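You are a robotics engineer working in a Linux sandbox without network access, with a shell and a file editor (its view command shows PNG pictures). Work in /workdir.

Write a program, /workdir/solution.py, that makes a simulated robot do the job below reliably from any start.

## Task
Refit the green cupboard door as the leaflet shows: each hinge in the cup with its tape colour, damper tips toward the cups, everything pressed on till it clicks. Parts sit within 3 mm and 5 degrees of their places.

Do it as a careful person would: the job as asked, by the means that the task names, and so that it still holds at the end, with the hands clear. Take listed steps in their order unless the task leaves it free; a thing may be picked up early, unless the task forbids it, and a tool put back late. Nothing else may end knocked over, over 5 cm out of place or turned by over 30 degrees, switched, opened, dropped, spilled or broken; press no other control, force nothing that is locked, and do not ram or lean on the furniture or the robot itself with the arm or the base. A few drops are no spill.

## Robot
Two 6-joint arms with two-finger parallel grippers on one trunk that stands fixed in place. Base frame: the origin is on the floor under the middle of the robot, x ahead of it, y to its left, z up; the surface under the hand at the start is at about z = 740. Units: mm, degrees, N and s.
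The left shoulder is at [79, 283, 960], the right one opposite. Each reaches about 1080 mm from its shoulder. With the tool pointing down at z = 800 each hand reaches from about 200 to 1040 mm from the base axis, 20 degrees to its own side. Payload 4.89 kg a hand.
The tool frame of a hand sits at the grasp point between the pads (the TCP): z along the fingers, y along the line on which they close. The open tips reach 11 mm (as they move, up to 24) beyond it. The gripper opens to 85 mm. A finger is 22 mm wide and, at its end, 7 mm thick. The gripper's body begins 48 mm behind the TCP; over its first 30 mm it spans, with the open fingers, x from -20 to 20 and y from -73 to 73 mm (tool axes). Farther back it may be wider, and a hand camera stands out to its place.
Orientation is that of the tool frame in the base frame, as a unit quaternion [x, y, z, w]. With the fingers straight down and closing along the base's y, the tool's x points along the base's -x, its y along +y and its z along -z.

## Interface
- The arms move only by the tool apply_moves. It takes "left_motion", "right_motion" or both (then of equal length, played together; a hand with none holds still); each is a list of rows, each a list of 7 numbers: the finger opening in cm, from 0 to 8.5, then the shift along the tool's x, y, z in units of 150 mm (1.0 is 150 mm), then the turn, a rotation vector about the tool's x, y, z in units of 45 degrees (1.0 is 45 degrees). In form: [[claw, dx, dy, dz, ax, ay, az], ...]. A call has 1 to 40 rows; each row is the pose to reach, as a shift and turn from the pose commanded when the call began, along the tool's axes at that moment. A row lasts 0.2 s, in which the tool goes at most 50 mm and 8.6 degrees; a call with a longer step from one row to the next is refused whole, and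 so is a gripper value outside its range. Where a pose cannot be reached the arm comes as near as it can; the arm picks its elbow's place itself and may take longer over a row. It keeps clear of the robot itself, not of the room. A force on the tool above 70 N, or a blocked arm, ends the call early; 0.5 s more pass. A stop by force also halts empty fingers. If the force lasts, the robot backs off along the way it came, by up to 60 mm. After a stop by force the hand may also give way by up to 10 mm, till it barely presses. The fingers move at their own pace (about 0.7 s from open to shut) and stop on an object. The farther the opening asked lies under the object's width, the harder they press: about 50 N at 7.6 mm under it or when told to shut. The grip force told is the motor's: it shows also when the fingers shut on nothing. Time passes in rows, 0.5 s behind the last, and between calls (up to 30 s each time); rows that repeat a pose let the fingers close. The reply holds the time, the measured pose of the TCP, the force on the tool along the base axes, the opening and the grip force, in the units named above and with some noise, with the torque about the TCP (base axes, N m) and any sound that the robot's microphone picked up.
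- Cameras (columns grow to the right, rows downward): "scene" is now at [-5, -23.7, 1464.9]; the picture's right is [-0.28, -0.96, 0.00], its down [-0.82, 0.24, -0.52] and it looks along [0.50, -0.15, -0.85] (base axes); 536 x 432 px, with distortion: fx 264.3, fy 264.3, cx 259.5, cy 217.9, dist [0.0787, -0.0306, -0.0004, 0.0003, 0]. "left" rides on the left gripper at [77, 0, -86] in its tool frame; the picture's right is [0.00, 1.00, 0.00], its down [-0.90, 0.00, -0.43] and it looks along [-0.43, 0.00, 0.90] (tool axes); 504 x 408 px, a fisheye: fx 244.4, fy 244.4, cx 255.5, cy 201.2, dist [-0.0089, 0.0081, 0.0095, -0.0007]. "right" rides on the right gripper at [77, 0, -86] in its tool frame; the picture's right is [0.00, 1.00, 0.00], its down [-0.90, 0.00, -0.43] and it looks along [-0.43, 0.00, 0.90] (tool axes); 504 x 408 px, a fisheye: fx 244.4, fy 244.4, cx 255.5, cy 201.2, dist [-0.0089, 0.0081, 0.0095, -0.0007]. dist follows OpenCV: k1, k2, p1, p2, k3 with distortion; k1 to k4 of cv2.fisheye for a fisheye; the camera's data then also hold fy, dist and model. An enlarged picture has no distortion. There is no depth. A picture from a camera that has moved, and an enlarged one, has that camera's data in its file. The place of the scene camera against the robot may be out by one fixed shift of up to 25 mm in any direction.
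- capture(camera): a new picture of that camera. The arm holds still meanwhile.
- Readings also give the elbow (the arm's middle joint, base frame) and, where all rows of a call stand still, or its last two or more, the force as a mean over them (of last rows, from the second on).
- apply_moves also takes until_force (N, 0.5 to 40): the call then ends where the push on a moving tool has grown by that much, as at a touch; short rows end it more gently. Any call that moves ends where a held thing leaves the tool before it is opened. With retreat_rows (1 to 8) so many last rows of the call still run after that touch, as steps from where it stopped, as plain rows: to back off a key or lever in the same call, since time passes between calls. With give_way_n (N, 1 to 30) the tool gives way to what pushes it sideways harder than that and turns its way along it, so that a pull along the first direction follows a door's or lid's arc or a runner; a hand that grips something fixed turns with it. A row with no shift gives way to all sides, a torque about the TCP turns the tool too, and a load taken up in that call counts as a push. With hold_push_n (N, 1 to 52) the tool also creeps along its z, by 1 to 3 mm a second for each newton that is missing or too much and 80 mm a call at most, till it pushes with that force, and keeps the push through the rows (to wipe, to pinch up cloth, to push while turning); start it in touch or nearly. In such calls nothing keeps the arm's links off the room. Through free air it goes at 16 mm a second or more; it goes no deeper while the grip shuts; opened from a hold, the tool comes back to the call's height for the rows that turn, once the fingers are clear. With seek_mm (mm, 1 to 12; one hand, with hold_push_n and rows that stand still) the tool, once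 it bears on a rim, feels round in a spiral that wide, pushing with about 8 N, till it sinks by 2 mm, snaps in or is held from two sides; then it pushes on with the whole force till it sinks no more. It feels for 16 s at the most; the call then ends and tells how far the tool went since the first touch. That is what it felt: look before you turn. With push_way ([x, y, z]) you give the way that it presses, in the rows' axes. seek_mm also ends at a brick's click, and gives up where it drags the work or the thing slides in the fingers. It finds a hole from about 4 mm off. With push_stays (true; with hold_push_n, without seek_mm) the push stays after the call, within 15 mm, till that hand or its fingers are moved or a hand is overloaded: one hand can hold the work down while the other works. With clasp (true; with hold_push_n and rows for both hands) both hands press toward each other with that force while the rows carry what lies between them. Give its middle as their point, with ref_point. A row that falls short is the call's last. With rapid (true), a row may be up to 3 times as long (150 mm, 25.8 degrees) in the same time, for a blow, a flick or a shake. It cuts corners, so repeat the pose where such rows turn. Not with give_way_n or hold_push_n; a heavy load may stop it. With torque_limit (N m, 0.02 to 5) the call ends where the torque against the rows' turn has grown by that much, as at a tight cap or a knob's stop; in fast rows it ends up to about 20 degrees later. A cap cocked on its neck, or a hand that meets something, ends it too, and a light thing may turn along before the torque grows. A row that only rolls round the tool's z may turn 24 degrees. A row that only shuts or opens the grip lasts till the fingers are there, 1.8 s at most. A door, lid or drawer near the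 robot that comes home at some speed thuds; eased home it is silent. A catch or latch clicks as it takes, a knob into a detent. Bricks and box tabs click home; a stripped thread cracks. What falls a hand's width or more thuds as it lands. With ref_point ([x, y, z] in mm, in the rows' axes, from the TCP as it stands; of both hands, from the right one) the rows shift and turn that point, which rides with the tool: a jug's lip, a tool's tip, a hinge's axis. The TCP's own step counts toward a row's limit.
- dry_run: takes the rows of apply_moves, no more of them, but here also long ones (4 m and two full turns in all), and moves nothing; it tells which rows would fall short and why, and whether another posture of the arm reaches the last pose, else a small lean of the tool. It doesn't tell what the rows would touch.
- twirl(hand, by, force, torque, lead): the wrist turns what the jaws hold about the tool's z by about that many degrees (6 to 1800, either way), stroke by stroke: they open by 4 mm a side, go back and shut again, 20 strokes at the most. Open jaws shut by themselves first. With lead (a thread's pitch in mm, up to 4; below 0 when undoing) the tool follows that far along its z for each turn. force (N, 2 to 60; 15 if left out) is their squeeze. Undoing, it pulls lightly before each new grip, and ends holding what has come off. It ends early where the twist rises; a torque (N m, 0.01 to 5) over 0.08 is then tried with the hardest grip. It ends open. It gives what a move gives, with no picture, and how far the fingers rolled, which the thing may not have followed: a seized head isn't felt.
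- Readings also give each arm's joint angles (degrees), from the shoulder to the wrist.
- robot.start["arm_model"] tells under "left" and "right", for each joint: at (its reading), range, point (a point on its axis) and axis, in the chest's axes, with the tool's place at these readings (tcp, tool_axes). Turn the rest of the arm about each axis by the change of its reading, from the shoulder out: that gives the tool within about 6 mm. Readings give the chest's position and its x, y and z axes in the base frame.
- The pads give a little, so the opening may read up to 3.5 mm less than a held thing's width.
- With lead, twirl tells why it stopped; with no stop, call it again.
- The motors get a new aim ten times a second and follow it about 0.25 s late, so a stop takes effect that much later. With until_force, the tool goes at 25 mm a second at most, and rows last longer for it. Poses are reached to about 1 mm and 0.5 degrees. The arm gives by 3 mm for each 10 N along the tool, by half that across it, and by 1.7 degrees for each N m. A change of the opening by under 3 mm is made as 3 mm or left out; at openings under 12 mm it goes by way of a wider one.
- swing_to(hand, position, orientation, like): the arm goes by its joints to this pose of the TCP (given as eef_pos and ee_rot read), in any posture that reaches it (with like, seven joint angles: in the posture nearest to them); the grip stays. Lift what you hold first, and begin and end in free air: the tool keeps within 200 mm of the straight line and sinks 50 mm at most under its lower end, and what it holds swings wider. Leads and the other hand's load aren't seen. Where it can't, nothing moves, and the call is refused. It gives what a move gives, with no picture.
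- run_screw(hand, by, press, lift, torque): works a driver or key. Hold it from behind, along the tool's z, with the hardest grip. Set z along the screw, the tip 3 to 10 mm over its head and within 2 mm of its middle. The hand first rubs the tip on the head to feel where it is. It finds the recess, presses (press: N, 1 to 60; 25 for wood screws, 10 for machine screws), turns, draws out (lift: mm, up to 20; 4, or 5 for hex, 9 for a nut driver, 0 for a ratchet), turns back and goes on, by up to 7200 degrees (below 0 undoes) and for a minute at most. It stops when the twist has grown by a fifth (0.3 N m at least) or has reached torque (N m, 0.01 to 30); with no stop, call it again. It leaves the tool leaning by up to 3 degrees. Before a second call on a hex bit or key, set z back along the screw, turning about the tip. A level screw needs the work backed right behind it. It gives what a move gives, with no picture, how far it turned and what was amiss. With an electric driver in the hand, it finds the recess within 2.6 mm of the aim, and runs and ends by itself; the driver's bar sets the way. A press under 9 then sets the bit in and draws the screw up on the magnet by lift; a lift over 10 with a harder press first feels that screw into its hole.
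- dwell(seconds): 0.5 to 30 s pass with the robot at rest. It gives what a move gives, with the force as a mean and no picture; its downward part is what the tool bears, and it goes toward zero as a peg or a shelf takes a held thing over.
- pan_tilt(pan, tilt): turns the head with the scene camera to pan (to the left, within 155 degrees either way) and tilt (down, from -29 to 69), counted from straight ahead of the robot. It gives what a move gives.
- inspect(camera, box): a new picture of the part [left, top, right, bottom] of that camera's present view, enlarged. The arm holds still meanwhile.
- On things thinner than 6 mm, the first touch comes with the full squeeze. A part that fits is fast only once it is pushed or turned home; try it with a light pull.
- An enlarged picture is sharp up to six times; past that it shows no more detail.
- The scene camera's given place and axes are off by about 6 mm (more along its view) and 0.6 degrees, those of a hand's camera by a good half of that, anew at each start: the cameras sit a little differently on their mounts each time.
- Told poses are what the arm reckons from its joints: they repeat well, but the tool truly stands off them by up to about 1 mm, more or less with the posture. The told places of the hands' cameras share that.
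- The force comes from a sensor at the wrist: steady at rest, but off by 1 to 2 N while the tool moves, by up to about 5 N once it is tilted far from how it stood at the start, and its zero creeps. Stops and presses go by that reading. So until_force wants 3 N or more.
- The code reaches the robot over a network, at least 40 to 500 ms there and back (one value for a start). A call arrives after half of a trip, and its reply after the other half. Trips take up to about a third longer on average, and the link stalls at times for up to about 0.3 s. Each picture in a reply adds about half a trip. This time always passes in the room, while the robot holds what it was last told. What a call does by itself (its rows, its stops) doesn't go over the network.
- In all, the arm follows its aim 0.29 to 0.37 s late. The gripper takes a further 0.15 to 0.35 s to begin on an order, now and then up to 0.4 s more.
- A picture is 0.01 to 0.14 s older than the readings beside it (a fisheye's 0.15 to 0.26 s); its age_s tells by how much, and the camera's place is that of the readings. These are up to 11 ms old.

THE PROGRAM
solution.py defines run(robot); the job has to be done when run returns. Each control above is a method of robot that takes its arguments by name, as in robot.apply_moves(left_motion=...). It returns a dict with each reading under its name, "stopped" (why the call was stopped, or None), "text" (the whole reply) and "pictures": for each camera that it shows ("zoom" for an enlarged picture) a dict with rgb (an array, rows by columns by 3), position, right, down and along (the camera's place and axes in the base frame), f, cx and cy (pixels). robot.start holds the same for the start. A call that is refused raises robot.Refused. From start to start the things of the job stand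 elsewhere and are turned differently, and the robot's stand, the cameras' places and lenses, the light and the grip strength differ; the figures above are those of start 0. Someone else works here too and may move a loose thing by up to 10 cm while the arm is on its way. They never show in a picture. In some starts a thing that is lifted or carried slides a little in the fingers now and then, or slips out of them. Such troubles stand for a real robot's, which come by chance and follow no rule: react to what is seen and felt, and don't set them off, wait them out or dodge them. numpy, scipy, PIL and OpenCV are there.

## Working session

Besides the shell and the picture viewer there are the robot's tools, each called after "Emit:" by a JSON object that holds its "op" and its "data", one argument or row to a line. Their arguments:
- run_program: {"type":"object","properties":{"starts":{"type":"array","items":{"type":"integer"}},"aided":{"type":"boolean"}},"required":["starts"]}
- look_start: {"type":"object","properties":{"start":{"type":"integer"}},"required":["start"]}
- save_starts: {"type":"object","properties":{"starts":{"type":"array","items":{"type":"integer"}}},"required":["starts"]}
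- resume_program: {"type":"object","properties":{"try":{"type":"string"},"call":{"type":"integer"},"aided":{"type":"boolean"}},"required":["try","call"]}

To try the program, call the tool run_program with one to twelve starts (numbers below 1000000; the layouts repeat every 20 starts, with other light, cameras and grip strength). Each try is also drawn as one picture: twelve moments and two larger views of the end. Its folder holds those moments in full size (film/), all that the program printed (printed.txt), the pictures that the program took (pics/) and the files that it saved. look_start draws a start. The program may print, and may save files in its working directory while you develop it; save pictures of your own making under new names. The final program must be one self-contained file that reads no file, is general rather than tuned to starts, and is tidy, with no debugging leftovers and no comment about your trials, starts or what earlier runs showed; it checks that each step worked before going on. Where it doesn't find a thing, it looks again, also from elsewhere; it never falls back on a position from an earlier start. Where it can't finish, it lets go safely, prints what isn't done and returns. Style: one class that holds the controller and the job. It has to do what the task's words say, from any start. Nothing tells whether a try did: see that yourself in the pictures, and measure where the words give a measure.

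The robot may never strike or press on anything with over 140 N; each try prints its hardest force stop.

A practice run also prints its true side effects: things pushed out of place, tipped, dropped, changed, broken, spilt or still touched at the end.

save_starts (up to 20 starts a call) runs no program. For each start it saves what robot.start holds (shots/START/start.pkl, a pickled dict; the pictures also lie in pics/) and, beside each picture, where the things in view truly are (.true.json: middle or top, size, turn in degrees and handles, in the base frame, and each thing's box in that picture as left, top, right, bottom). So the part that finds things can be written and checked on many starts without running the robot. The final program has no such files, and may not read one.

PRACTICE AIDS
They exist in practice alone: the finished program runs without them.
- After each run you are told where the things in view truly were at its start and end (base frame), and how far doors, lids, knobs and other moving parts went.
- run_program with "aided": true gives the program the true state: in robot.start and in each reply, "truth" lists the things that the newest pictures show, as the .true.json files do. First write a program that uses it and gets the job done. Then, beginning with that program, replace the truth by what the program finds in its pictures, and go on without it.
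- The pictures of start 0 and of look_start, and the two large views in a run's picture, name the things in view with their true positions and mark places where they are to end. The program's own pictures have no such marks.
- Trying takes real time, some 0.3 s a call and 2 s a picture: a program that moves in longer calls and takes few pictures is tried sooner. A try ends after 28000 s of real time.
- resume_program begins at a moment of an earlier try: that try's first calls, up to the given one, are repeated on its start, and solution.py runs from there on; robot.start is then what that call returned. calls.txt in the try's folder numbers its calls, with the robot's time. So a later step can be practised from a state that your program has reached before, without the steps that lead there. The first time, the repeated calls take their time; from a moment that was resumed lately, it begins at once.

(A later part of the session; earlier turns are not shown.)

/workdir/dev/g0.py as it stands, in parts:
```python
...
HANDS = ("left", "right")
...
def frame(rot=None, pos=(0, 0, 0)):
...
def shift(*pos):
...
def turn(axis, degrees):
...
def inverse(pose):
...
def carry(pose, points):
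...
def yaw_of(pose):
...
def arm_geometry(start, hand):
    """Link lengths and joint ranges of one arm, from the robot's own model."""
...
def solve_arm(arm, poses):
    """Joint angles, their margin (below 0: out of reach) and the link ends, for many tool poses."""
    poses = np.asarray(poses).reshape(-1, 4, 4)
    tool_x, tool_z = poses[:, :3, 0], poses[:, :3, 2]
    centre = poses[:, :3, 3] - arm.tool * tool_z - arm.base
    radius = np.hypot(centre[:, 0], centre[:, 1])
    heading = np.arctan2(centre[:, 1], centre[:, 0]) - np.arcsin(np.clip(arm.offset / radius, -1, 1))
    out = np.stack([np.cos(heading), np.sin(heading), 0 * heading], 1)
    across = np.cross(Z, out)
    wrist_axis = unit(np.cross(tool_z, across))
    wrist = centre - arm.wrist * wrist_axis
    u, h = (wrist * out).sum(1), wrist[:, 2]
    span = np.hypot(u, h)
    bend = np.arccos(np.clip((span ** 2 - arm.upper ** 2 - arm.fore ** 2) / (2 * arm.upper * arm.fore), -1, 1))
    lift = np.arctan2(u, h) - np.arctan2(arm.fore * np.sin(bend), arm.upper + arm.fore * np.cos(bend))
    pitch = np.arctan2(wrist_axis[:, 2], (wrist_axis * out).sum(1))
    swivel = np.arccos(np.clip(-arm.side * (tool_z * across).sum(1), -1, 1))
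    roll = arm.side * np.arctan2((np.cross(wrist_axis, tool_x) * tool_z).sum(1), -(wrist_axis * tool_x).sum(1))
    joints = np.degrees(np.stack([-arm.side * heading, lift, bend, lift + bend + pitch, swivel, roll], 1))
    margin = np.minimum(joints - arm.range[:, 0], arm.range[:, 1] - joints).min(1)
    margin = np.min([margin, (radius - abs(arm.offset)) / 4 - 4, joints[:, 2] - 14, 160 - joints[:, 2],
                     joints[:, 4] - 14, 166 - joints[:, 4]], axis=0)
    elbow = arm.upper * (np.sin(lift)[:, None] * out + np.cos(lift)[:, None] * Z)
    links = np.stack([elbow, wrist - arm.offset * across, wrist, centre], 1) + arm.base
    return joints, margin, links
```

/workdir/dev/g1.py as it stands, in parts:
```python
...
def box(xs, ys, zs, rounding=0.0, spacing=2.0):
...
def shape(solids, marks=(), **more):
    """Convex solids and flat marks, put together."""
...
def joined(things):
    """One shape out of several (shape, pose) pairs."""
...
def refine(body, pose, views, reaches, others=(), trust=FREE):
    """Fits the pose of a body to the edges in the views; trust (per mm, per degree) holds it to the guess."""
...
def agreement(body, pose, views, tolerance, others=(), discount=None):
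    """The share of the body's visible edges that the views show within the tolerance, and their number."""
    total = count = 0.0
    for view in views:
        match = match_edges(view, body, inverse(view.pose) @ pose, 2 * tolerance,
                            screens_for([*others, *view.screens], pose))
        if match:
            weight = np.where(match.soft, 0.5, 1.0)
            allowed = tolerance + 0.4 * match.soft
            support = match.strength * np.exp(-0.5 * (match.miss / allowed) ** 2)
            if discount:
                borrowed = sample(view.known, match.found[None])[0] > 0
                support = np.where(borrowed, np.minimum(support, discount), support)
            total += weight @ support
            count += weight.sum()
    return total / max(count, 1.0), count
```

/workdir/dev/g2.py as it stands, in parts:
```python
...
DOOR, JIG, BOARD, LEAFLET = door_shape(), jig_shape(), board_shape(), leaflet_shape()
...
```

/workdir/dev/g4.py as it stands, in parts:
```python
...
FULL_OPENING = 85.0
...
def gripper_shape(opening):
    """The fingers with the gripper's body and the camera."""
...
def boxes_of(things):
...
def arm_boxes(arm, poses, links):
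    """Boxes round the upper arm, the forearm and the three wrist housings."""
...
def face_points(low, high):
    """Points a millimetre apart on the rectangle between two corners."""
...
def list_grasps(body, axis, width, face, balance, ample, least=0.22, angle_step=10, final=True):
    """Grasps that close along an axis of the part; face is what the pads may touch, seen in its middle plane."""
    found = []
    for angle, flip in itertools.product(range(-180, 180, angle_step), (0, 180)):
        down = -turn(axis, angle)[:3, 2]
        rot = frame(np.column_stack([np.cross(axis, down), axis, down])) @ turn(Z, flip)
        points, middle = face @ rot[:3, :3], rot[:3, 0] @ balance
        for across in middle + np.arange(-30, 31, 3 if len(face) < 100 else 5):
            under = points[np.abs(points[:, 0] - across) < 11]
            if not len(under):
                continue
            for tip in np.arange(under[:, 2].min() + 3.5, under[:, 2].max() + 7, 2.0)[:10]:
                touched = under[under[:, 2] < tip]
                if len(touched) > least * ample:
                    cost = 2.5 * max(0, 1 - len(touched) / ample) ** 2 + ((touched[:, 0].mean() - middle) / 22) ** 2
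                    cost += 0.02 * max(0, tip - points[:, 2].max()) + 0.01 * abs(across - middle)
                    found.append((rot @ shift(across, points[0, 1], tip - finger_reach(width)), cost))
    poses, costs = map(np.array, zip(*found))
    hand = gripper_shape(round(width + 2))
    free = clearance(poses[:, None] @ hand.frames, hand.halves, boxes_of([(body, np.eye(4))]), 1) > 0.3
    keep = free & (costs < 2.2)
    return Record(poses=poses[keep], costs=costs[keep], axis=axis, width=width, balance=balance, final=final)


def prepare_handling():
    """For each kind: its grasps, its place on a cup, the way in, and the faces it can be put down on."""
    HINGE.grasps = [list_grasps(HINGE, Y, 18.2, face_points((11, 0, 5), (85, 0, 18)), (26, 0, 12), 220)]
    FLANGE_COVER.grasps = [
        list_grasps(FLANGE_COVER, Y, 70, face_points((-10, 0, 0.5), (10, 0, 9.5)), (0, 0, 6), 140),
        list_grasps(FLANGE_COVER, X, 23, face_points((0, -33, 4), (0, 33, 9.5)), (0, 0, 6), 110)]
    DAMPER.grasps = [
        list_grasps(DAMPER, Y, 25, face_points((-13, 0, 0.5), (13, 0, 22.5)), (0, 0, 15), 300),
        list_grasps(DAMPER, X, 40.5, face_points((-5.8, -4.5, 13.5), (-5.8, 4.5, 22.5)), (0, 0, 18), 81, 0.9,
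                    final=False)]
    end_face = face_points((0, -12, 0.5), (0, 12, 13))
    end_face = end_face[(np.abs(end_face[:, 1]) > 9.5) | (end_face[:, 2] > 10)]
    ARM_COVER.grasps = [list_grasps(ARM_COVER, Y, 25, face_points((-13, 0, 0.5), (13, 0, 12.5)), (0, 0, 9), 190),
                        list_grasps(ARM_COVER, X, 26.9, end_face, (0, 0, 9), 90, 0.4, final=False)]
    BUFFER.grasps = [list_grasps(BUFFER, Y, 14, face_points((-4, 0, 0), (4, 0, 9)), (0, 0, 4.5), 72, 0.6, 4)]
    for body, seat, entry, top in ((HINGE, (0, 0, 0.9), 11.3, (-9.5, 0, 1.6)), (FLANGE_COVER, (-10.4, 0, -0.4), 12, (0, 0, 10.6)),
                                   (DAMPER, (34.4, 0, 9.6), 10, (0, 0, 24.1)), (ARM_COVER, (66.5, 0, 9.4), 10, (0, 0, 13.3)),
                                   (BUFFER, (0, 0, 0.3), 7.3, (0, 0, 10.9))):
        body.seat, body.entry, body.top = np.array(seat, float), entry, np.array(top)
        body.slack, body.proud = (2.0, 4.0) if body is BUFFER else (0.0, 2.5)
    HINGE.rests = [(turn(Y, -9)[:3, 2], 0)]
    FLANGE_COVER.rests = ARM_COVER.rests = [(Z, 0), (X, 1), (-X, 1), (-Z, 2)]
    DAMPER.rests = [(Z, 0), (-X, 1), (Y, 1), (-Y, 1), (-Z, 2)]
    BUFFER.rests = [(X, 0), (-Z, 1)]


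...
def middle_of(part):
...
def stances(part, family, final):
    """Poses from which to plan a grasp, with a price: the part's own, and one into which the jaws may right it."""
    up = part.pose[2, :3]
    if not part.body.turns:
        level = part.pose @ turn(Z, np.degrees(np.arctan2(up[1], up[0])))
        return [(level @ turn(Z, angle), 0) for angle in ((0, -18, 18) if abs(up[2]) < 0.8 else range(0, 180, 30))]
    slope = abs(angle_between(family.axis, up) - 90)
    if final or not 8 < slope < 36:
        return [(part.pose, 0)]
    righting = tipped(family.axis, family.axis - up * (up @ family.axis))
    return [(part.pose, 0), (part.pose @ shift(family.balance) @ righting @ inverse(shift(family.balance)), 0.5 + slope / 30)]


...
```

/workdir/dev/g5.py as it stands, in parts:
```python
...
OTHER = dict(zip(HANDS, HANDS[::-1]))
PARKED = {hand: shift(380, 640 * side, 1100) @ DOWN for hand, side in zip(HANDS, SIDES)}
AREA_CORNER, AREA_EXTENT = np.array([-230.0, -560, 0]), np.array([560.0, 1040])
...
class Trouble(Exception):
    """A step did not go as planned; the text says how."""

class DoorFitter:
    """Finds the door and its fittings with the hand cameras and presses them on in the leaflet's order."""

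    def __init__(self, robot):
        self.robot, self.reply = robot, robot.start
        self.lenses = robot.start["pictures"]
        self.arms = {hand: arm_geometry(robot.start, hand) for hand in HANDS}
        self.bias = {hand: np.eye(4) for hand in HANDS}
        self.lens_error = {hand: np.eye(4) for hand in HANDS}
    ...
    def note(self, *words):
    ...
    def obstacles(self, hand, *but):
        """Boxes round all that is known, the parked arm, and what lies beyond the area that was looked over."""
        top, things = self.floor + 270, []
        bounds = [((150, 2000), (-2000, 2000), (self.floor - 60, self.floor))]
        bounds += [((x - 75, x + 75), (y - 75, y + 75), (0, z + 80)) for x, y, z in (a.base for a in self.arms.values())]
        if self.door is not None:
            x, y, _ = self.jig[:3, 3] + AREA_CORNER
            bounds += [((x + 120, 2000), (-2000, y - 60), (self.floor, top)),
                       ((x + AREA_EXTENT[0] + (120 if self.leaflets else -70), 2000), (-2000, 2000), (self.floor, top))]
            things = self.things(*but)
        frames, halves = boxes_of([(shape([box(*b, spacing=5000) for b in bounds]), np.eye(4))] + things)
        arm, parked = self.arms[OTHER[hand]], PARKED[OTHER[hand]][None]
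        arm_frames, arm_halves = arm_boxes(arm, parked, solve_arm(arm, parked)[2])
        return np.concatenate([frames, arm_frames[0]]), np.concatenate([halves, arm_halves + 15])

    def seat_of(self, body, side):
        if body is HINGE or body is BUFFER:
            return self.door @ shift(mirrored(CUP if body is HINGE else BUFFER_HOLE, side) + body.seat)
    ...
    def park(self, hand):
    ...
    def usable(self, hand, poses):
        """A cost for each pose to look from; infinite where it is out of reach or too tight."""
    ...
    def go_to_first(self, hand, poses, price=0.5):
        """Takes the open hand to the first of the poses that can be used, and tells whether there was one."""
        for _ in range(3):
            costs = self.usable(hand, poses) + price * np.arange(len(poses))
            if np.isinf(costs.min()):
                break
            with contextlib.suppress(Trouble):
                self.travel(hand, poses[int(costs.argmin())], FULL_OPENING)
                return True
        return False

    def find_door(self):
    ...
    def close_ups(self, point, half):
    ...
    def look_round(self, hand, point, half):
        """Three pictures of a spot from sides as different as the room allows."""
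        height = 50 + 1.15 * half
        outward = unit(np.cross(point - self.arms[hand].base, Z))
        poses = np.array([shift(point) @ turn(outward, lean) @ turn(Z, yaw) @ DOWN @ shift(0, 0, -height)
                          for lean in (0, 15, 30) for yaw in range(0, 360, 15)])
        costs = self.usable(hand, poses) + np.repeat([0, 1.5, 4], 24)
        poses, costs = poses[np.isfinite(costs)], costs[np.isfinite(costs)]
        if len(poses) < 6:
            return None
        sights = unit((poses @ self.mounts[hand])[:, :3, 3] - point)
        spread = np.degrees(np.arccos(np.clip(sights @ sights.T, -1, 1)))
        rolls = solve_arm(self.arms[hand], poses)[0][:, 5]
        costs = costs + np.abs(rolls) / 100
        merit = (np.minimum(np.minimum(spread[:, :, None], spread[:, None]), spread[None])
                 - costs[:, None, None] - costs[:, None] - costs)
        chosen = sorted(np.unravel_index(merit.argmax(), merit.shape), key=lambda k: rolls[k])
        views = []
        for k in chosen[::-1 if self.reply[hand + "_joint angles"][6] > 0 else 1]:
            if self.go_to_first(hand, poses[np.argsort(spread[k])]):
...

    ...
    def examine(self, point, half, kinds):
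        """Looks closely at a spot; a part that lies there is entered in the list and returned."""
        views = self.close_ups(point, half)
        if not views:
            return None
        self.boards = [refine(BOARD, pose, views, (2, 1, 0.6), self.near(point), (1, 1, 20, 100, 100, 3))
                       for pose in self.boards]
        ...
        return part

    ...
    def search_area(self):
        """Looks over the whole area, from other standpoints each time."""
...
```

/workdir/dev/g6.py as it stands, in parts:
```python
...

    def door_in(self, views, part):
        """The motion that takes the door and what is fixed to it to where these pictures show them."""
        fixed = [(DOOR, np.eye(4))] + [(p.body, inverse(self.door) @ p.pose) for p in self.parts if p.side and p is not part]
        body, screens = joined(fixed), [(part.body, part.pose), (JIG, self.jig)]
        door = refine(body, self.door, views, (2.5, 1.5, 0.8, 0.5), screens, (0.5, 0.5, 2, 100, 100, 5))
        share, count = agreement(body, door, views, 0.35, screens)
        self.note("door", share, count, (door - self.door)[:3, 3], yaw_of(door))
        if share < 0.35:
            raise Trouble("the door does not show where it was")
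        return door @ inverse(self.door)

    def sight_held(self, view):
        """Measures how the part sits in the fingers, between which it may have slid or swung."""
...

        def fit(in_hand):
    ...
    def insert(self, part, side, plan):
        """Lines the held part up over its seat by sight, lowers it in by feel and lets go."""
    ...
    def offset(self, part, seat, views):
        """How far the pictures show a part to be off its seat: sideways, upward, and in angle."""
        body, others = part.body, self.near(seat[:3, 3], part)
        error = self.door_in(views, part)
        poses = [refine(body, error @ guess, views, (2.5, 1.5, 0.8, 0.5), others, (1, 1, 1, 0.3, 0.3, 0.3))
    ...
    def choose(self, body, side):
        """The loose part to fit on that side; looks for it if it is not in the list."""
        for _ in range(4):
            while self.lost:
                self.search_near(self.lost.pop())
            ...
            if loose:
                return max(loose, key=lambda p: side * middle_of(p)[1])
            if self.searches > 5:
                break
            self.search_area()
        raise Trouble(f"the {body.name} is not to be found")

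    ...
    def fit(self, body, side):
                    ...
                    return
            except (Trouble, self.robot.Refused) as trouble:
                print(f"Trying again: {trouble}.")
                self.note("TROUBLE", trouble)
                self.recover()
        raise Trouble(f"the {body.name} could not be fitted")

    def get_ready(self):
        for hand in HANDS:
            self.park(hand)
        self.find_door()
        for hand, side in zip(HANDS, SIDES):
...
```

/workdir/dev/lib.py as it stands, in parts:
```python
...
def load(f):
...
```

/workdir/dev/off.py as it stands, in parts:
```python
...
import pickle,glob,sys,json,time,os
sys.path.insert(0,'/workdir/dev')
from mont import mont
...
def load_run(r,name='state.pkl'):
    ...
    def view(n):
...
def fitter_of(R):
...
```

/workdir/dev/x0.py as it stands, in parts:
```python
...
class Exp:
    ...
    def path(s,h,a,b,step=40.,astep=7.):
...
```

View /workdir/runs/017_start3/film.png

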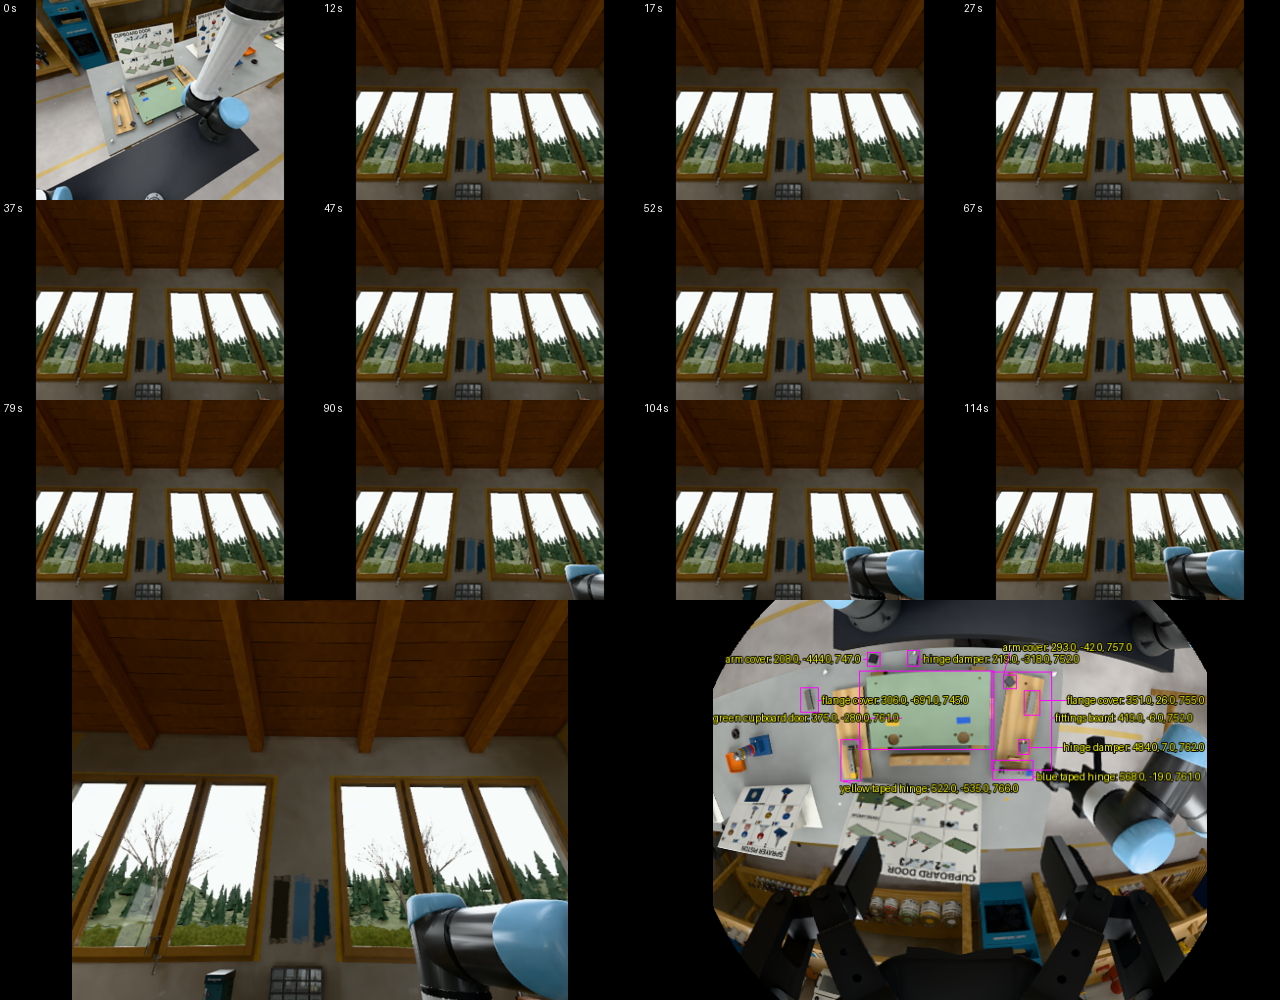

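```bash
cd /workdir; dev/o <<'EOF'
import re,collections
D=pickle.load(open('runs/017_start3/dry.pkl','rb'))
st=pickle.load(open('shots/3/start.pkl','rb')); arms={h:arm_geometry(st,h) for h in HANDS}
def seg(p,a,b):
    t=np.clip((p-a)@(b-a)/((b-a)@(b-a)),0,1); return np.linalg.norm(p-a-t*(b-a))
rows=[];L=[]
for tag,hand,goal,n,t,o in D:
    arm=arms[hand]; j,mg,l=solve_arm(arm,goal); elbow,ws,w,c=l[0]; aside=w-ws
    m=re.search(r'short: row ([\d, ]+) \(row (\d+): ([^;]*);',t)
    bad=bool(m) and str(n) in m.group(1).split(', ')
    if m and 'joint 6' in m.group(3): continue
    cam=carry(goal,(80,0,-92)); 
    rb=arms['right'].base
    f=(seg(w,arm.base+aside,elbow+aside),seg(c,arm.base+aside,elbow+aside),np.hypot(*(cam-rb)[:2]),cam[2],np.hypot(*(goal[:3,3]-rb)[:2]),j[0,2],j[0,1],j[0,4])
    if tag=='own': rows.append((bad,*f))
    else:
        jo,_,lo=solve_arm(arms['right'],o); e2,ws2,w2,c2=lo[0]; a2=w2-ws2
        L.append((tag[1],bad,m.group(3)[-12:] if m else '',min(seg(q,rb+a2,e2+a2) for q in (w,c)),seg(ws,rb+a2,e2+a2),np.hypot(*(c-rb)[:2]),*f[2:6],*goal[:2,3]))
A=np.array(rows,float)
print('bad own: dw dc camr camz tcpr bend lift swivel'); 
B=A[A[:,0]>0]; G=A[A[:,0]==0]
print(B[np.argsort(B[:,1])][:,1:].astype(int)[8:])
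print('good lowest dw',np.sort(G[:,1])[:12],'dc',np.sort(G[:,2])[:8],'camr',np.sort(G[:,3])[:12],'bend',np.sort(G[:,6])[-12:])
for tag in (-430,-286,-180):
    bad=[r for r in L if r[0]==tag and r[1]]; good=np.array([r[3:] for r in L if r[0]==tag and not r[1]])
    print(tag,'good mins',np.sort(good[:,0])[:5].round(),np.sort(good[:,2])[:5].round(),np.sort(good[:,3])[:5].round(),'bend',np.sort(good[:,6])[:4].round())
    for r in sorted(bad,key=lambda r:(r[2],-r[3]))[:40]:
        if 'should' not in r[2]: print('  ',r[2],np.array(r[3:]).astype(int))
EOF
```

```text
bad own: dw dc camr camz tcpr bend lift swivel
[[116 216 249 866 252 162  -2  90]
 [116 216 172 866 252 162  -2  90]
 [116 194 260 850 170 162  -9  85]
 [117 204 234 890 234 162  27 129]
 [117 208 113 809 187 162  43 148]
 [117 214 343 864 275 162   5  96]
 [121 218 244 864 209 161  -7  94]
 [122 222 257 866 258 161  -1  90]
 [124 224 260 866 260 161  -1  90]
 [125 224 175 878 223 161  -3  98]
 [126 216 118 937 187 161 -22 129]
 [127 217 270 810 261 161  19 119]
 [131 231 262 866 267 160   0  90]
 [131 228 260 810 166 160   2 114]
 [131 229 189 878 190 160  37 146]
 [133 222 183 886 202 160  -7  86]
 [134 219 219 890 220 159  -4  76]
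 [137 183 275 988 258 159 -50  63]
 [142 177 138 964 160 158 -71  90]
 [143 194 175 964 178 158 -60  90]
 [143 212 119 957 161 158 -43 109]
 [146 208 162 962 224 158 -51  80]
 [146 206 269 964 192 158 -53  90]
 [147 171 140 948 182 157 -73  81]
 [147 209 272 964 195 157 -52  90]
 [151 220 171 964 207 157 -46  90]
 [158 210 179 962 157 156 -50  95]
 [159 204 227 984 210 156 -49  76]
 [159 207 143 962 161 155 -52  92]
 [165 224 181 976 194 154 -45  86]
 [166 226 224 962 175 154 -44  94]
 [170 198 149 988 150 154 -34  86]
 [183 221 216 885 161 152 -28  85]
 [198 239 121 907 160 149  -6  84]
 [217 304 197 890 199 146  10  91]
 [234 332 363 810 260 143  11 109]
 [244 325 193 878 161 141  23  94]]
good lowest dw [133.31 133.33 133.98 134.51 134.99 135.38 137.2  137.87 138.36 138.51 138.64 138.7 ] dc [209.11 212.45 215.55 216.21 222.65 227.78 228.54 231.76] camr [128.45 129.55 149.11 158.04 160.14 163.64 164.99 165.91 177.47 177.6  177.78 180.54] bend [159.28 159.29 159.31 159.33 159.41 159.51 159.8  159.86 159.93 160.01 160.12 160.12]
-430 good mins [127. 131. 133. 135. 135.] [211. 212. 215. 216. 219.] [125. 144. 144. 147. 151.] bend [19. 21. 22. 23.]
   he other arm [ 137  269  227  145  878  191   77  210 -301]
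   he other arm [ 126  286  257  252  810  176   99  201 -314]
   he other arm [ 121  245  201  226  866  201   51  260 -399]
   he other arm [ 119  246  203  134  866  203   55  260 -386]
   he other arm [ 117  244  200  275  866  200   55  257 -388]
   he other arm [ 115  242  198  251  866  198   55  255 -388]
   he other arm [ 112  240  195  236  866  195   79  217 -303]
   he other arm [ 103  210  161  193  866  161   39  219 -443]
   he other arm [ 103  232  191  199  890  190   73  250 -430]
   he other arm [ 102  233  185  190  850  191   62  226 -324]
   he other arm [  96  228  181  190  866  181   73  216 -329]
   he other arm [  96  224  177  252  866  177   76  203 -315]
   he other arm [  92  208  158  237  866  158   46  218 -424]
   he other arm [  88  221  173  120  866  173   68  217 -347]
   he other arm [  88  218  169  228  866  169   60  224 -376]
   he other arm [  86  219  170  247  866  170   67  216 -352]
   he other arm [  85  199  147  207  866  147   46  207 -427]
   he other arm [  77  209  166  176  831  158   69  218 -423]
   he other arm [  70  190  136  126  866  136   51  196 -414]
   he other arm [  56  189  134  137  810  224   63  195 -241]
   he other arm [  40  164  117  169  886  141   70  201 -417]
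   robot's body [ 177  339  308  211  886  241  108  210 -230]
   robot's body [ 129  287  247  185  866  247   95  209 -222]
   robot's body [ 125  283  243  200  866  243   95  206 -224]
-286 good mins [139. 140. 143. 145. 147.] [148. 168. 180. 187. 187.] [118. 121. 144. 144. 154.] bend [15. 20. 20. 22.]
   he other arm [ 125  255  179  178  810  183   79  242 -403]
   robot's body [ 172  321  263  160  890  173   97  204 -323]
   robot's body [ 152  253  154  172  866  154   28  206 -467]
   robot's body [ 147  265  161  219  890  204   47  214 -285]
   robot's body [ 141  249  149  122  866  149   37  206 -448]
   robot's body [ 129  259  173  150  866  173   78  196 -311]
   robot's body [ 123  254  177  169  890  162   78  222 -417]
   robot's body [ 123  254  161  106  866  161   68  205 -350]
   robot's body [ 122  248  149  159  866  149   58  206 -389]
   robot's body [ 121  248  151  164  866  151   61  205 -379]
   robot's body [ 109  238  163  177  831  139   80  194 -381]
-180 good mins [154. 155. 171. 184. 184.] [152. 160. 163. 183. 188.] [125. 137. 138. 149. 156.] bend [15. 17. 18. 21.]
   robot's body [ 191  308  178   99  866  178   37  237 -442]
   robot's body [ 179  309  201  267  866  201   86  198 -273]
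   robot's body [ 174  293  161  158  866  161   42  220 -435]
   robot's body [ 173  306  183  175  831  230   70  214 -248]
   robot's body [ 169  302  187  148  878  165   79  207 -344]
   robot's body [ 167  301  181  235  866  181   75  211 -319]
   robot's body [ 153  286  158  199  866  158   65  206 -361]
   robot's body [ 148  281  153  103  866  153   66  200 -359]
```

```bash
cd /workdir; cat > dev/ed.py <<'EOF'
def sub(f,a,b):
    f='/workdir/dev/'+f+'.py'; s=open(f).read(); assert s.count(a)==1,(f,a,s.count(a)); open(f,'w').write(s.replace(a,b))
def between(f,a,b,new):
    f='/workdir/dev/'+f+'.py'; s=open(f).read(); i=s.index(a); j=s.index(b,i); open(f,'w').write(s[:i]+new+s[j:])
EOF
python3 - <<'EOF'
import sys; sys.path.insert(0,'/workdir/dev')
from ed import *
sub('g0','''                     joints[:, 4] - 14, 166 - joints[:, 4]], axis=0)''','''                     joints[:, 4] - 14, 166 - joints[:, 4], joints[:, 1] + 43, (centre[:, 0] - 150) / 2], axis=0)''')
sub('g5','shift(380, 640 * side, 1100)','shift(335, 290 * side, 1470)')
sub('g5','''        frames, halves = boxes_of([(shape([box(*b, spacing=5000) for b in bounds]), np.eye(4))] + things)
        arm, parked = self.arms[OTHER[hand]], PARKED[OTHER[hand]][None]
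        arm_frames, arm_halves = arm_boxes(arm, parked, solve_arm(arm, parked)[2])
        return np.concatenate([frames, arm_frames[0]]), np.concatenate([halves, arm_halves + 15])
''','''        arm, parked = self.arms[OTHER[hand]], PARKED[OTHER[hand]]
        frames, halves = boxes_of([(shape([box(*b, spacing=5000) for b in bounds]), np.eye(4)),
                                   (gripper_shape(FULL_OPENING), parked), *things])
        arm_frames, arm_halves = arm_boxes(arm, parked[None], solve_arm(arm, parked)[2])
        return np.concatenate([frames, arm_frames[0]]), np.concatenate([halves, arm_halves])
''')
sub('g5','''                          for lean in (0, 15, 30) for yaw in range(0, 360, 15)])
        costs = self.usable(hand, poses) + np.repeat([0, 1.5, 4], 24)''','''                          for lean in (0, 15, -15, 30, -30) for yaw in range(0, 360, 15)])
        costs = self.usable(hand, poses) + np.repeat([0, 1.5, 1.5, 4, 4], 24)''')
sub('g4','''        down = -turn(axis, angle)[:3, 2]
''','''        down = carry(turn(axis, angle), np.roll(axis, 1))
''')
sub('g4','''    BUFFER.grasps = [list_grasps(BUFFER, Y, 14, face_points((-4, 0, 0), (4, 0, 9)), (0, 0, 4.5), 72, 0.6, 4)]''',
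'''    BUFFER.grasps = [
        list_grasps(BUFFER, Y, 14, face_points((-4, 0, 0), (4, 0, 9)), (0, 0, 4.5), 72, 0.6, 4),
        list_grasps(BUFFER, Z, 18.1, face_points((-4, -4, 1.8), (4, 4, 1.8)), (0, 0, 1.8), 64, 0.8, final=False)]''')
sub('g4','''        return [(level @ turn(Z, angle), 0) for angle in ((0, -18, 18) if abs(up[2]) < 0.8 else range(0, 180, 30))]''',
'''        angles = (0,) if family.axis[2] else (0, -10, 10, -20, 20) if abs(up[2]) < 0.8 else range(0, 180, 30)
        return [(level @ turn(Z, angle), 0) for angle in angles]''')
between('g6','    def door_in(','    def sight_held(','''    def door_in(self, views, part):
        """The motion that takes the door and what is fixed to it to where these pictures show them."""
        fixed = [(DOOR, np.eye(4))] + [(p.body, inverse(self.door) @ p.pose) for p in self.parts if p.side]
        body, screens = joined(fixed), [(part.body, part.pose), (JIG, self.jig)]
        guesses = [shift(x, y, 0) @ self.door for x, y in itertools.product((-1.4, 0, 1.4), repeat=2)]
        share, door = best_fit(body, guesses, views, (1.5, 0.8, 0.5), screens, (0.2, 0.2, 3, 100, 100, 5))
        self.note("door", share, (door - self.door)[:3, 3], yaw_of(door))
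        if share < 0.35:
            raise Trouble("the door does not show where it was")
        return door @ inverse(self.door)

''')
between('g6','        error = self.door_in(views, part)','        away = ','''        for view in views:
            view.pose = inverse(self.door_in([view], part)) @ view.pose
        guesses = [shift(0, 0, up) @ seat @ turn(Z, yaw) for up in (0, body.proud) for yaw in (0, -3, 3, -7, 7)]
        guesses += [part.pose, *(shift(x, y, 1) @ seat for x, y in itertools.product((-1.5, 1.5), repeat=2))]
        share, part.pose = best_fit(body, guesses, views, (2, 1.3, 0.8, 0.5), others, (0.5, 0.5, 0.7, 0.3, 0.3, 0.1))
''')
open('/workdir/dev/g1.py','a').write('''

def best_fit(body, guesses, views, reaches, others, trust):
    """The best of the fits that start from the guesses, after the share of its edges that the views show."""
    poses = [refine(body, guess, views, reaches, others, trust) for guess in guesses]
    return max(((agreement(body, pose, views, 0.35, others)[0], pose) for pose in poses), key=lambda fit: fit[0])
''')
sub('g6','''            if self.searches > 5:
                break
            self.search_area()
        raise Trouble(f"the {body.name} is not to be found")''','''            self.search_area()
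        raise Hopeless(f"the {body.name} is not to be found")''')
sub('g6','''        for _ in range(4):
            while self.lost:''','''        for searches in range(5):
            if searches:
                self.search_area()
            while self.lost:''')
sub('g6','''                return max(loose, key=lambda p: side * middle_of(p)[1])
            self.search_area()
''','''                return max(loose, key=lambda p: side * middle_of(p)[1])
''')
sub('g5','''class DoorFitter:''','''class Hopeless(Exception):
    """The job cannot be finished; the text says why."""


class DoorFitter:''')
sub('g6','raise Trouble(f"the {body.name} could not be fitted")','raise Hopeless(f"the {body.name} could not be fitted")')
sub('g6','''        except (Trouble, self.robot.Refused) as trouble:
            print(f"Giving up''','''        except (Hopeless, Trouble, self.robot.Refused) as trouble:
            print(f"Giving up''')
EOF
dev/o <<'EOF'
for s in range(20):
    st=pickle.load(open(f'shots/{s}/start.pkl','rb'))
    print([ (np.round(st[h+'_eef_pos']).astype(int).tolist(), solve_arm(arm_geometry(st,h),frame(Rotation.from_quat(st[h+'_ee_rot']).as_matrix(),st[h+'_eef_pos']))[1].round()[0]) for h in HANDS][s%2],end=' ')
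print(solve_arm(arm_geometry(st,'left'),PARKED['left'])[:2])
R=load_run('016_start24'); e=fitter_of(R); e.note=lambda *w: print(*w)
fc=[p for p in e.parts if p.body is FLANGE_COVER and p.side==1][0]; fc.side=None
seat=e.seat_of(FLANGE_COVER,1)
for ns in ([476,477],[488,491,494]):
    t=time.time(); print(e.offset(fc,seat,[R.view(n) for n in ns]),time.time()-t)
EOF
```

```text
([586, 357, 1064], np.float64(47.0)) ([554, -88, 1091], np.float64(55.0)) ([652, 438, 1046], np.float64(56.0)) ([393, -823, 1066], np.float64(46.0)) ([694, 323, 1050], np.float64(62.0)) ([560, -38, 1015], np.float64(62.0)) ([674, 313, 1022], np.float64(61.0)) ([532, -177, 1083], np.float64(47.0)) ([545, 132, 1089], np.float64(51.0)) ([561, -6, 1005], np.float64(65.0)) ([633, 450, 1008], np.float64(55.0)) ([542, -141, 1031], np.float64(52.0)) ([624, 179, 1044], np.float64(59.0)) ([542, -142, 1005], np.float64(53.0)) ([480, 431, 1009], np.float64(33.0)) ([553, -90, 1048], np.float64(56.0)) ([604, 409, 1008], np.float64(51.0)) ([547, -118, 1092], np.float64(52.0)) ([491, 337, 1068], np.float64(34.0)) ([506, -361, 1035], np.float64(37.0)) (array([[-0.8 , -5.41, 38.38, 32.97, 90.  , -0.8 ]]), array([24.38]))
door 0.6381544306117748 [ 1.16 -0.37 -0.  ] 0.0783527234102131
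door 0.5826242111991299 [ 1.12 -0.32 -0.01] 0.07871230740166449
offset 0.557591702961528 [-2.64 -0.08  1.24] [ 0.34 -0.15 -0.25]
(np.float64(2.6364793099139856), np.float64(1.2413062083660407), 0.450655507370632) 1.5849549770355225
door 0.6971352765132363 [ 1.35 -0.1  -0.01] 0.055009148967633426
door 0.6543177371979293 [ 1.01 -0.44 -0.02] 0.09665319994460667
door 0.6181904854014817 [ 1.56 -0.58 -0.02] 0.09165863828132335
offset 0.6371877240211431 [ 0.24  0.28 -0.46] [-0.3   0.5  -5.43]
(np.float64(0.3703301669656256), np.float64(-0.4648061545996143), 5.457350855910965) 2.3944873809814453
```

```bash
cd /workdir; python3 - <<'EOF'
import sys; sys.path.insert(0,'/workdir/dev')
from ed import *
sub('g6','''        for hand in HANDS:
            self.park(hand)
        self.find_door()''','''        with contextlib.suppress(Trouble):
            self.park("left")
        self.park("right")
        self.park("left")
        self.find_door()''')
sub('g5','''        views = self.close_ups(point, half)
        if not views:
''','''        views = self.close_ups(point, half)
        if not views:
            self.note("examine NO VIEWS", point)
''')
EOF
cat > dev/sum <<'EOF'
#!/usr/bin/env python3
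# short summary of runs: dev/sum 018
import sys,glob,re
for d in sorted(glob.glob(f'/workdir/runs/{sys.argv[1]}*'),key=lambda d:int(d.split('start')[1])):
    try: L=open(d+'/log.txt').read().split('\n')
    except OSError: continue
    N=[l[4:] for l in L if l.startswith('  >')]
    print(d.split('/')[-1],'dry',sum(' dry ' in l for l in L),'seek',sum(n.startswith('seek') for n in N),'searches',sum(n.startswith('outline') for n in N)//5,
          'staged',[n.split(' False')[0][5:] for n in N if n.startswith('plan') and 'False' in n],'aside',[n.split(' cost')[0][6:] for n in N if n.startswith('aside')],
          'maxcost',max([float(m) for n in N if n.startswith(('plan','aside')) for m in re.findall(r'cost ([\d.]+)',n)] or [0]))
    for n in N:
        if 'TROUBLE' in n or 'NO VIEWS' in n: print('     ',n[:110])
    for l in L:
        if 'passed its limit' in l or 'thud' in l or 'blocked' in l or 'out of reach' in l: print('     ',l[:200])
EOF
chmod +x dev/sum; dev/b; dev/sum 016 | grep -v 'not to be'
```

```text
built
016_start21 dry 0 seek 0 searches 6 staged [] aside ['flange cover'] maxcost 0.17
      TROUBLE the hinge did not come up [572s]
016_start22 dry 0 seek 0 searches 1 staged [] aside [] maxcost 2.4
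016_start23 dry 0 seek 0 searches 6 staged [] aside [] maxcost 0.06
016_start24 dry 2 seek 0 searches 6 staged [] aside [] maxcost 1.94
      #482 t950 apply r rows7 w0 {'hold_push_n': 25} [500.9 -74.3 805.9] F [ 1.  -0.5  0.4] gap 0.0 40.2 stopped in row 6 (right hand): the force on the tool passed its limit at 70 N (the readings are from 
016_start25 dry 0 seek 1 searches 1 staged [] aside [] maxcost 2.42
      TROUBLE the arm cover no longer lies where it was seen [1089s]
016_start26 dry 0 seek 2 searches 6 staged [] aside ['damper', 'flange cover'] maxcost 0.06
016_start27 dry 0 seek 0 searches 1 staged ['buffer -1'] aside ['arm cover'] maxcost 3.92
      TROUBLE the hinge no longer lies where it was seen [554s]
016_start28 dry 0 seek 1 searches 1 staged ['buffer -1'] aside [] maxcost 2.24
      TROUBLE there is no way to grip the buffer [1086s]
      TROUBLE there is no way to grip the buffer [1105s]
```

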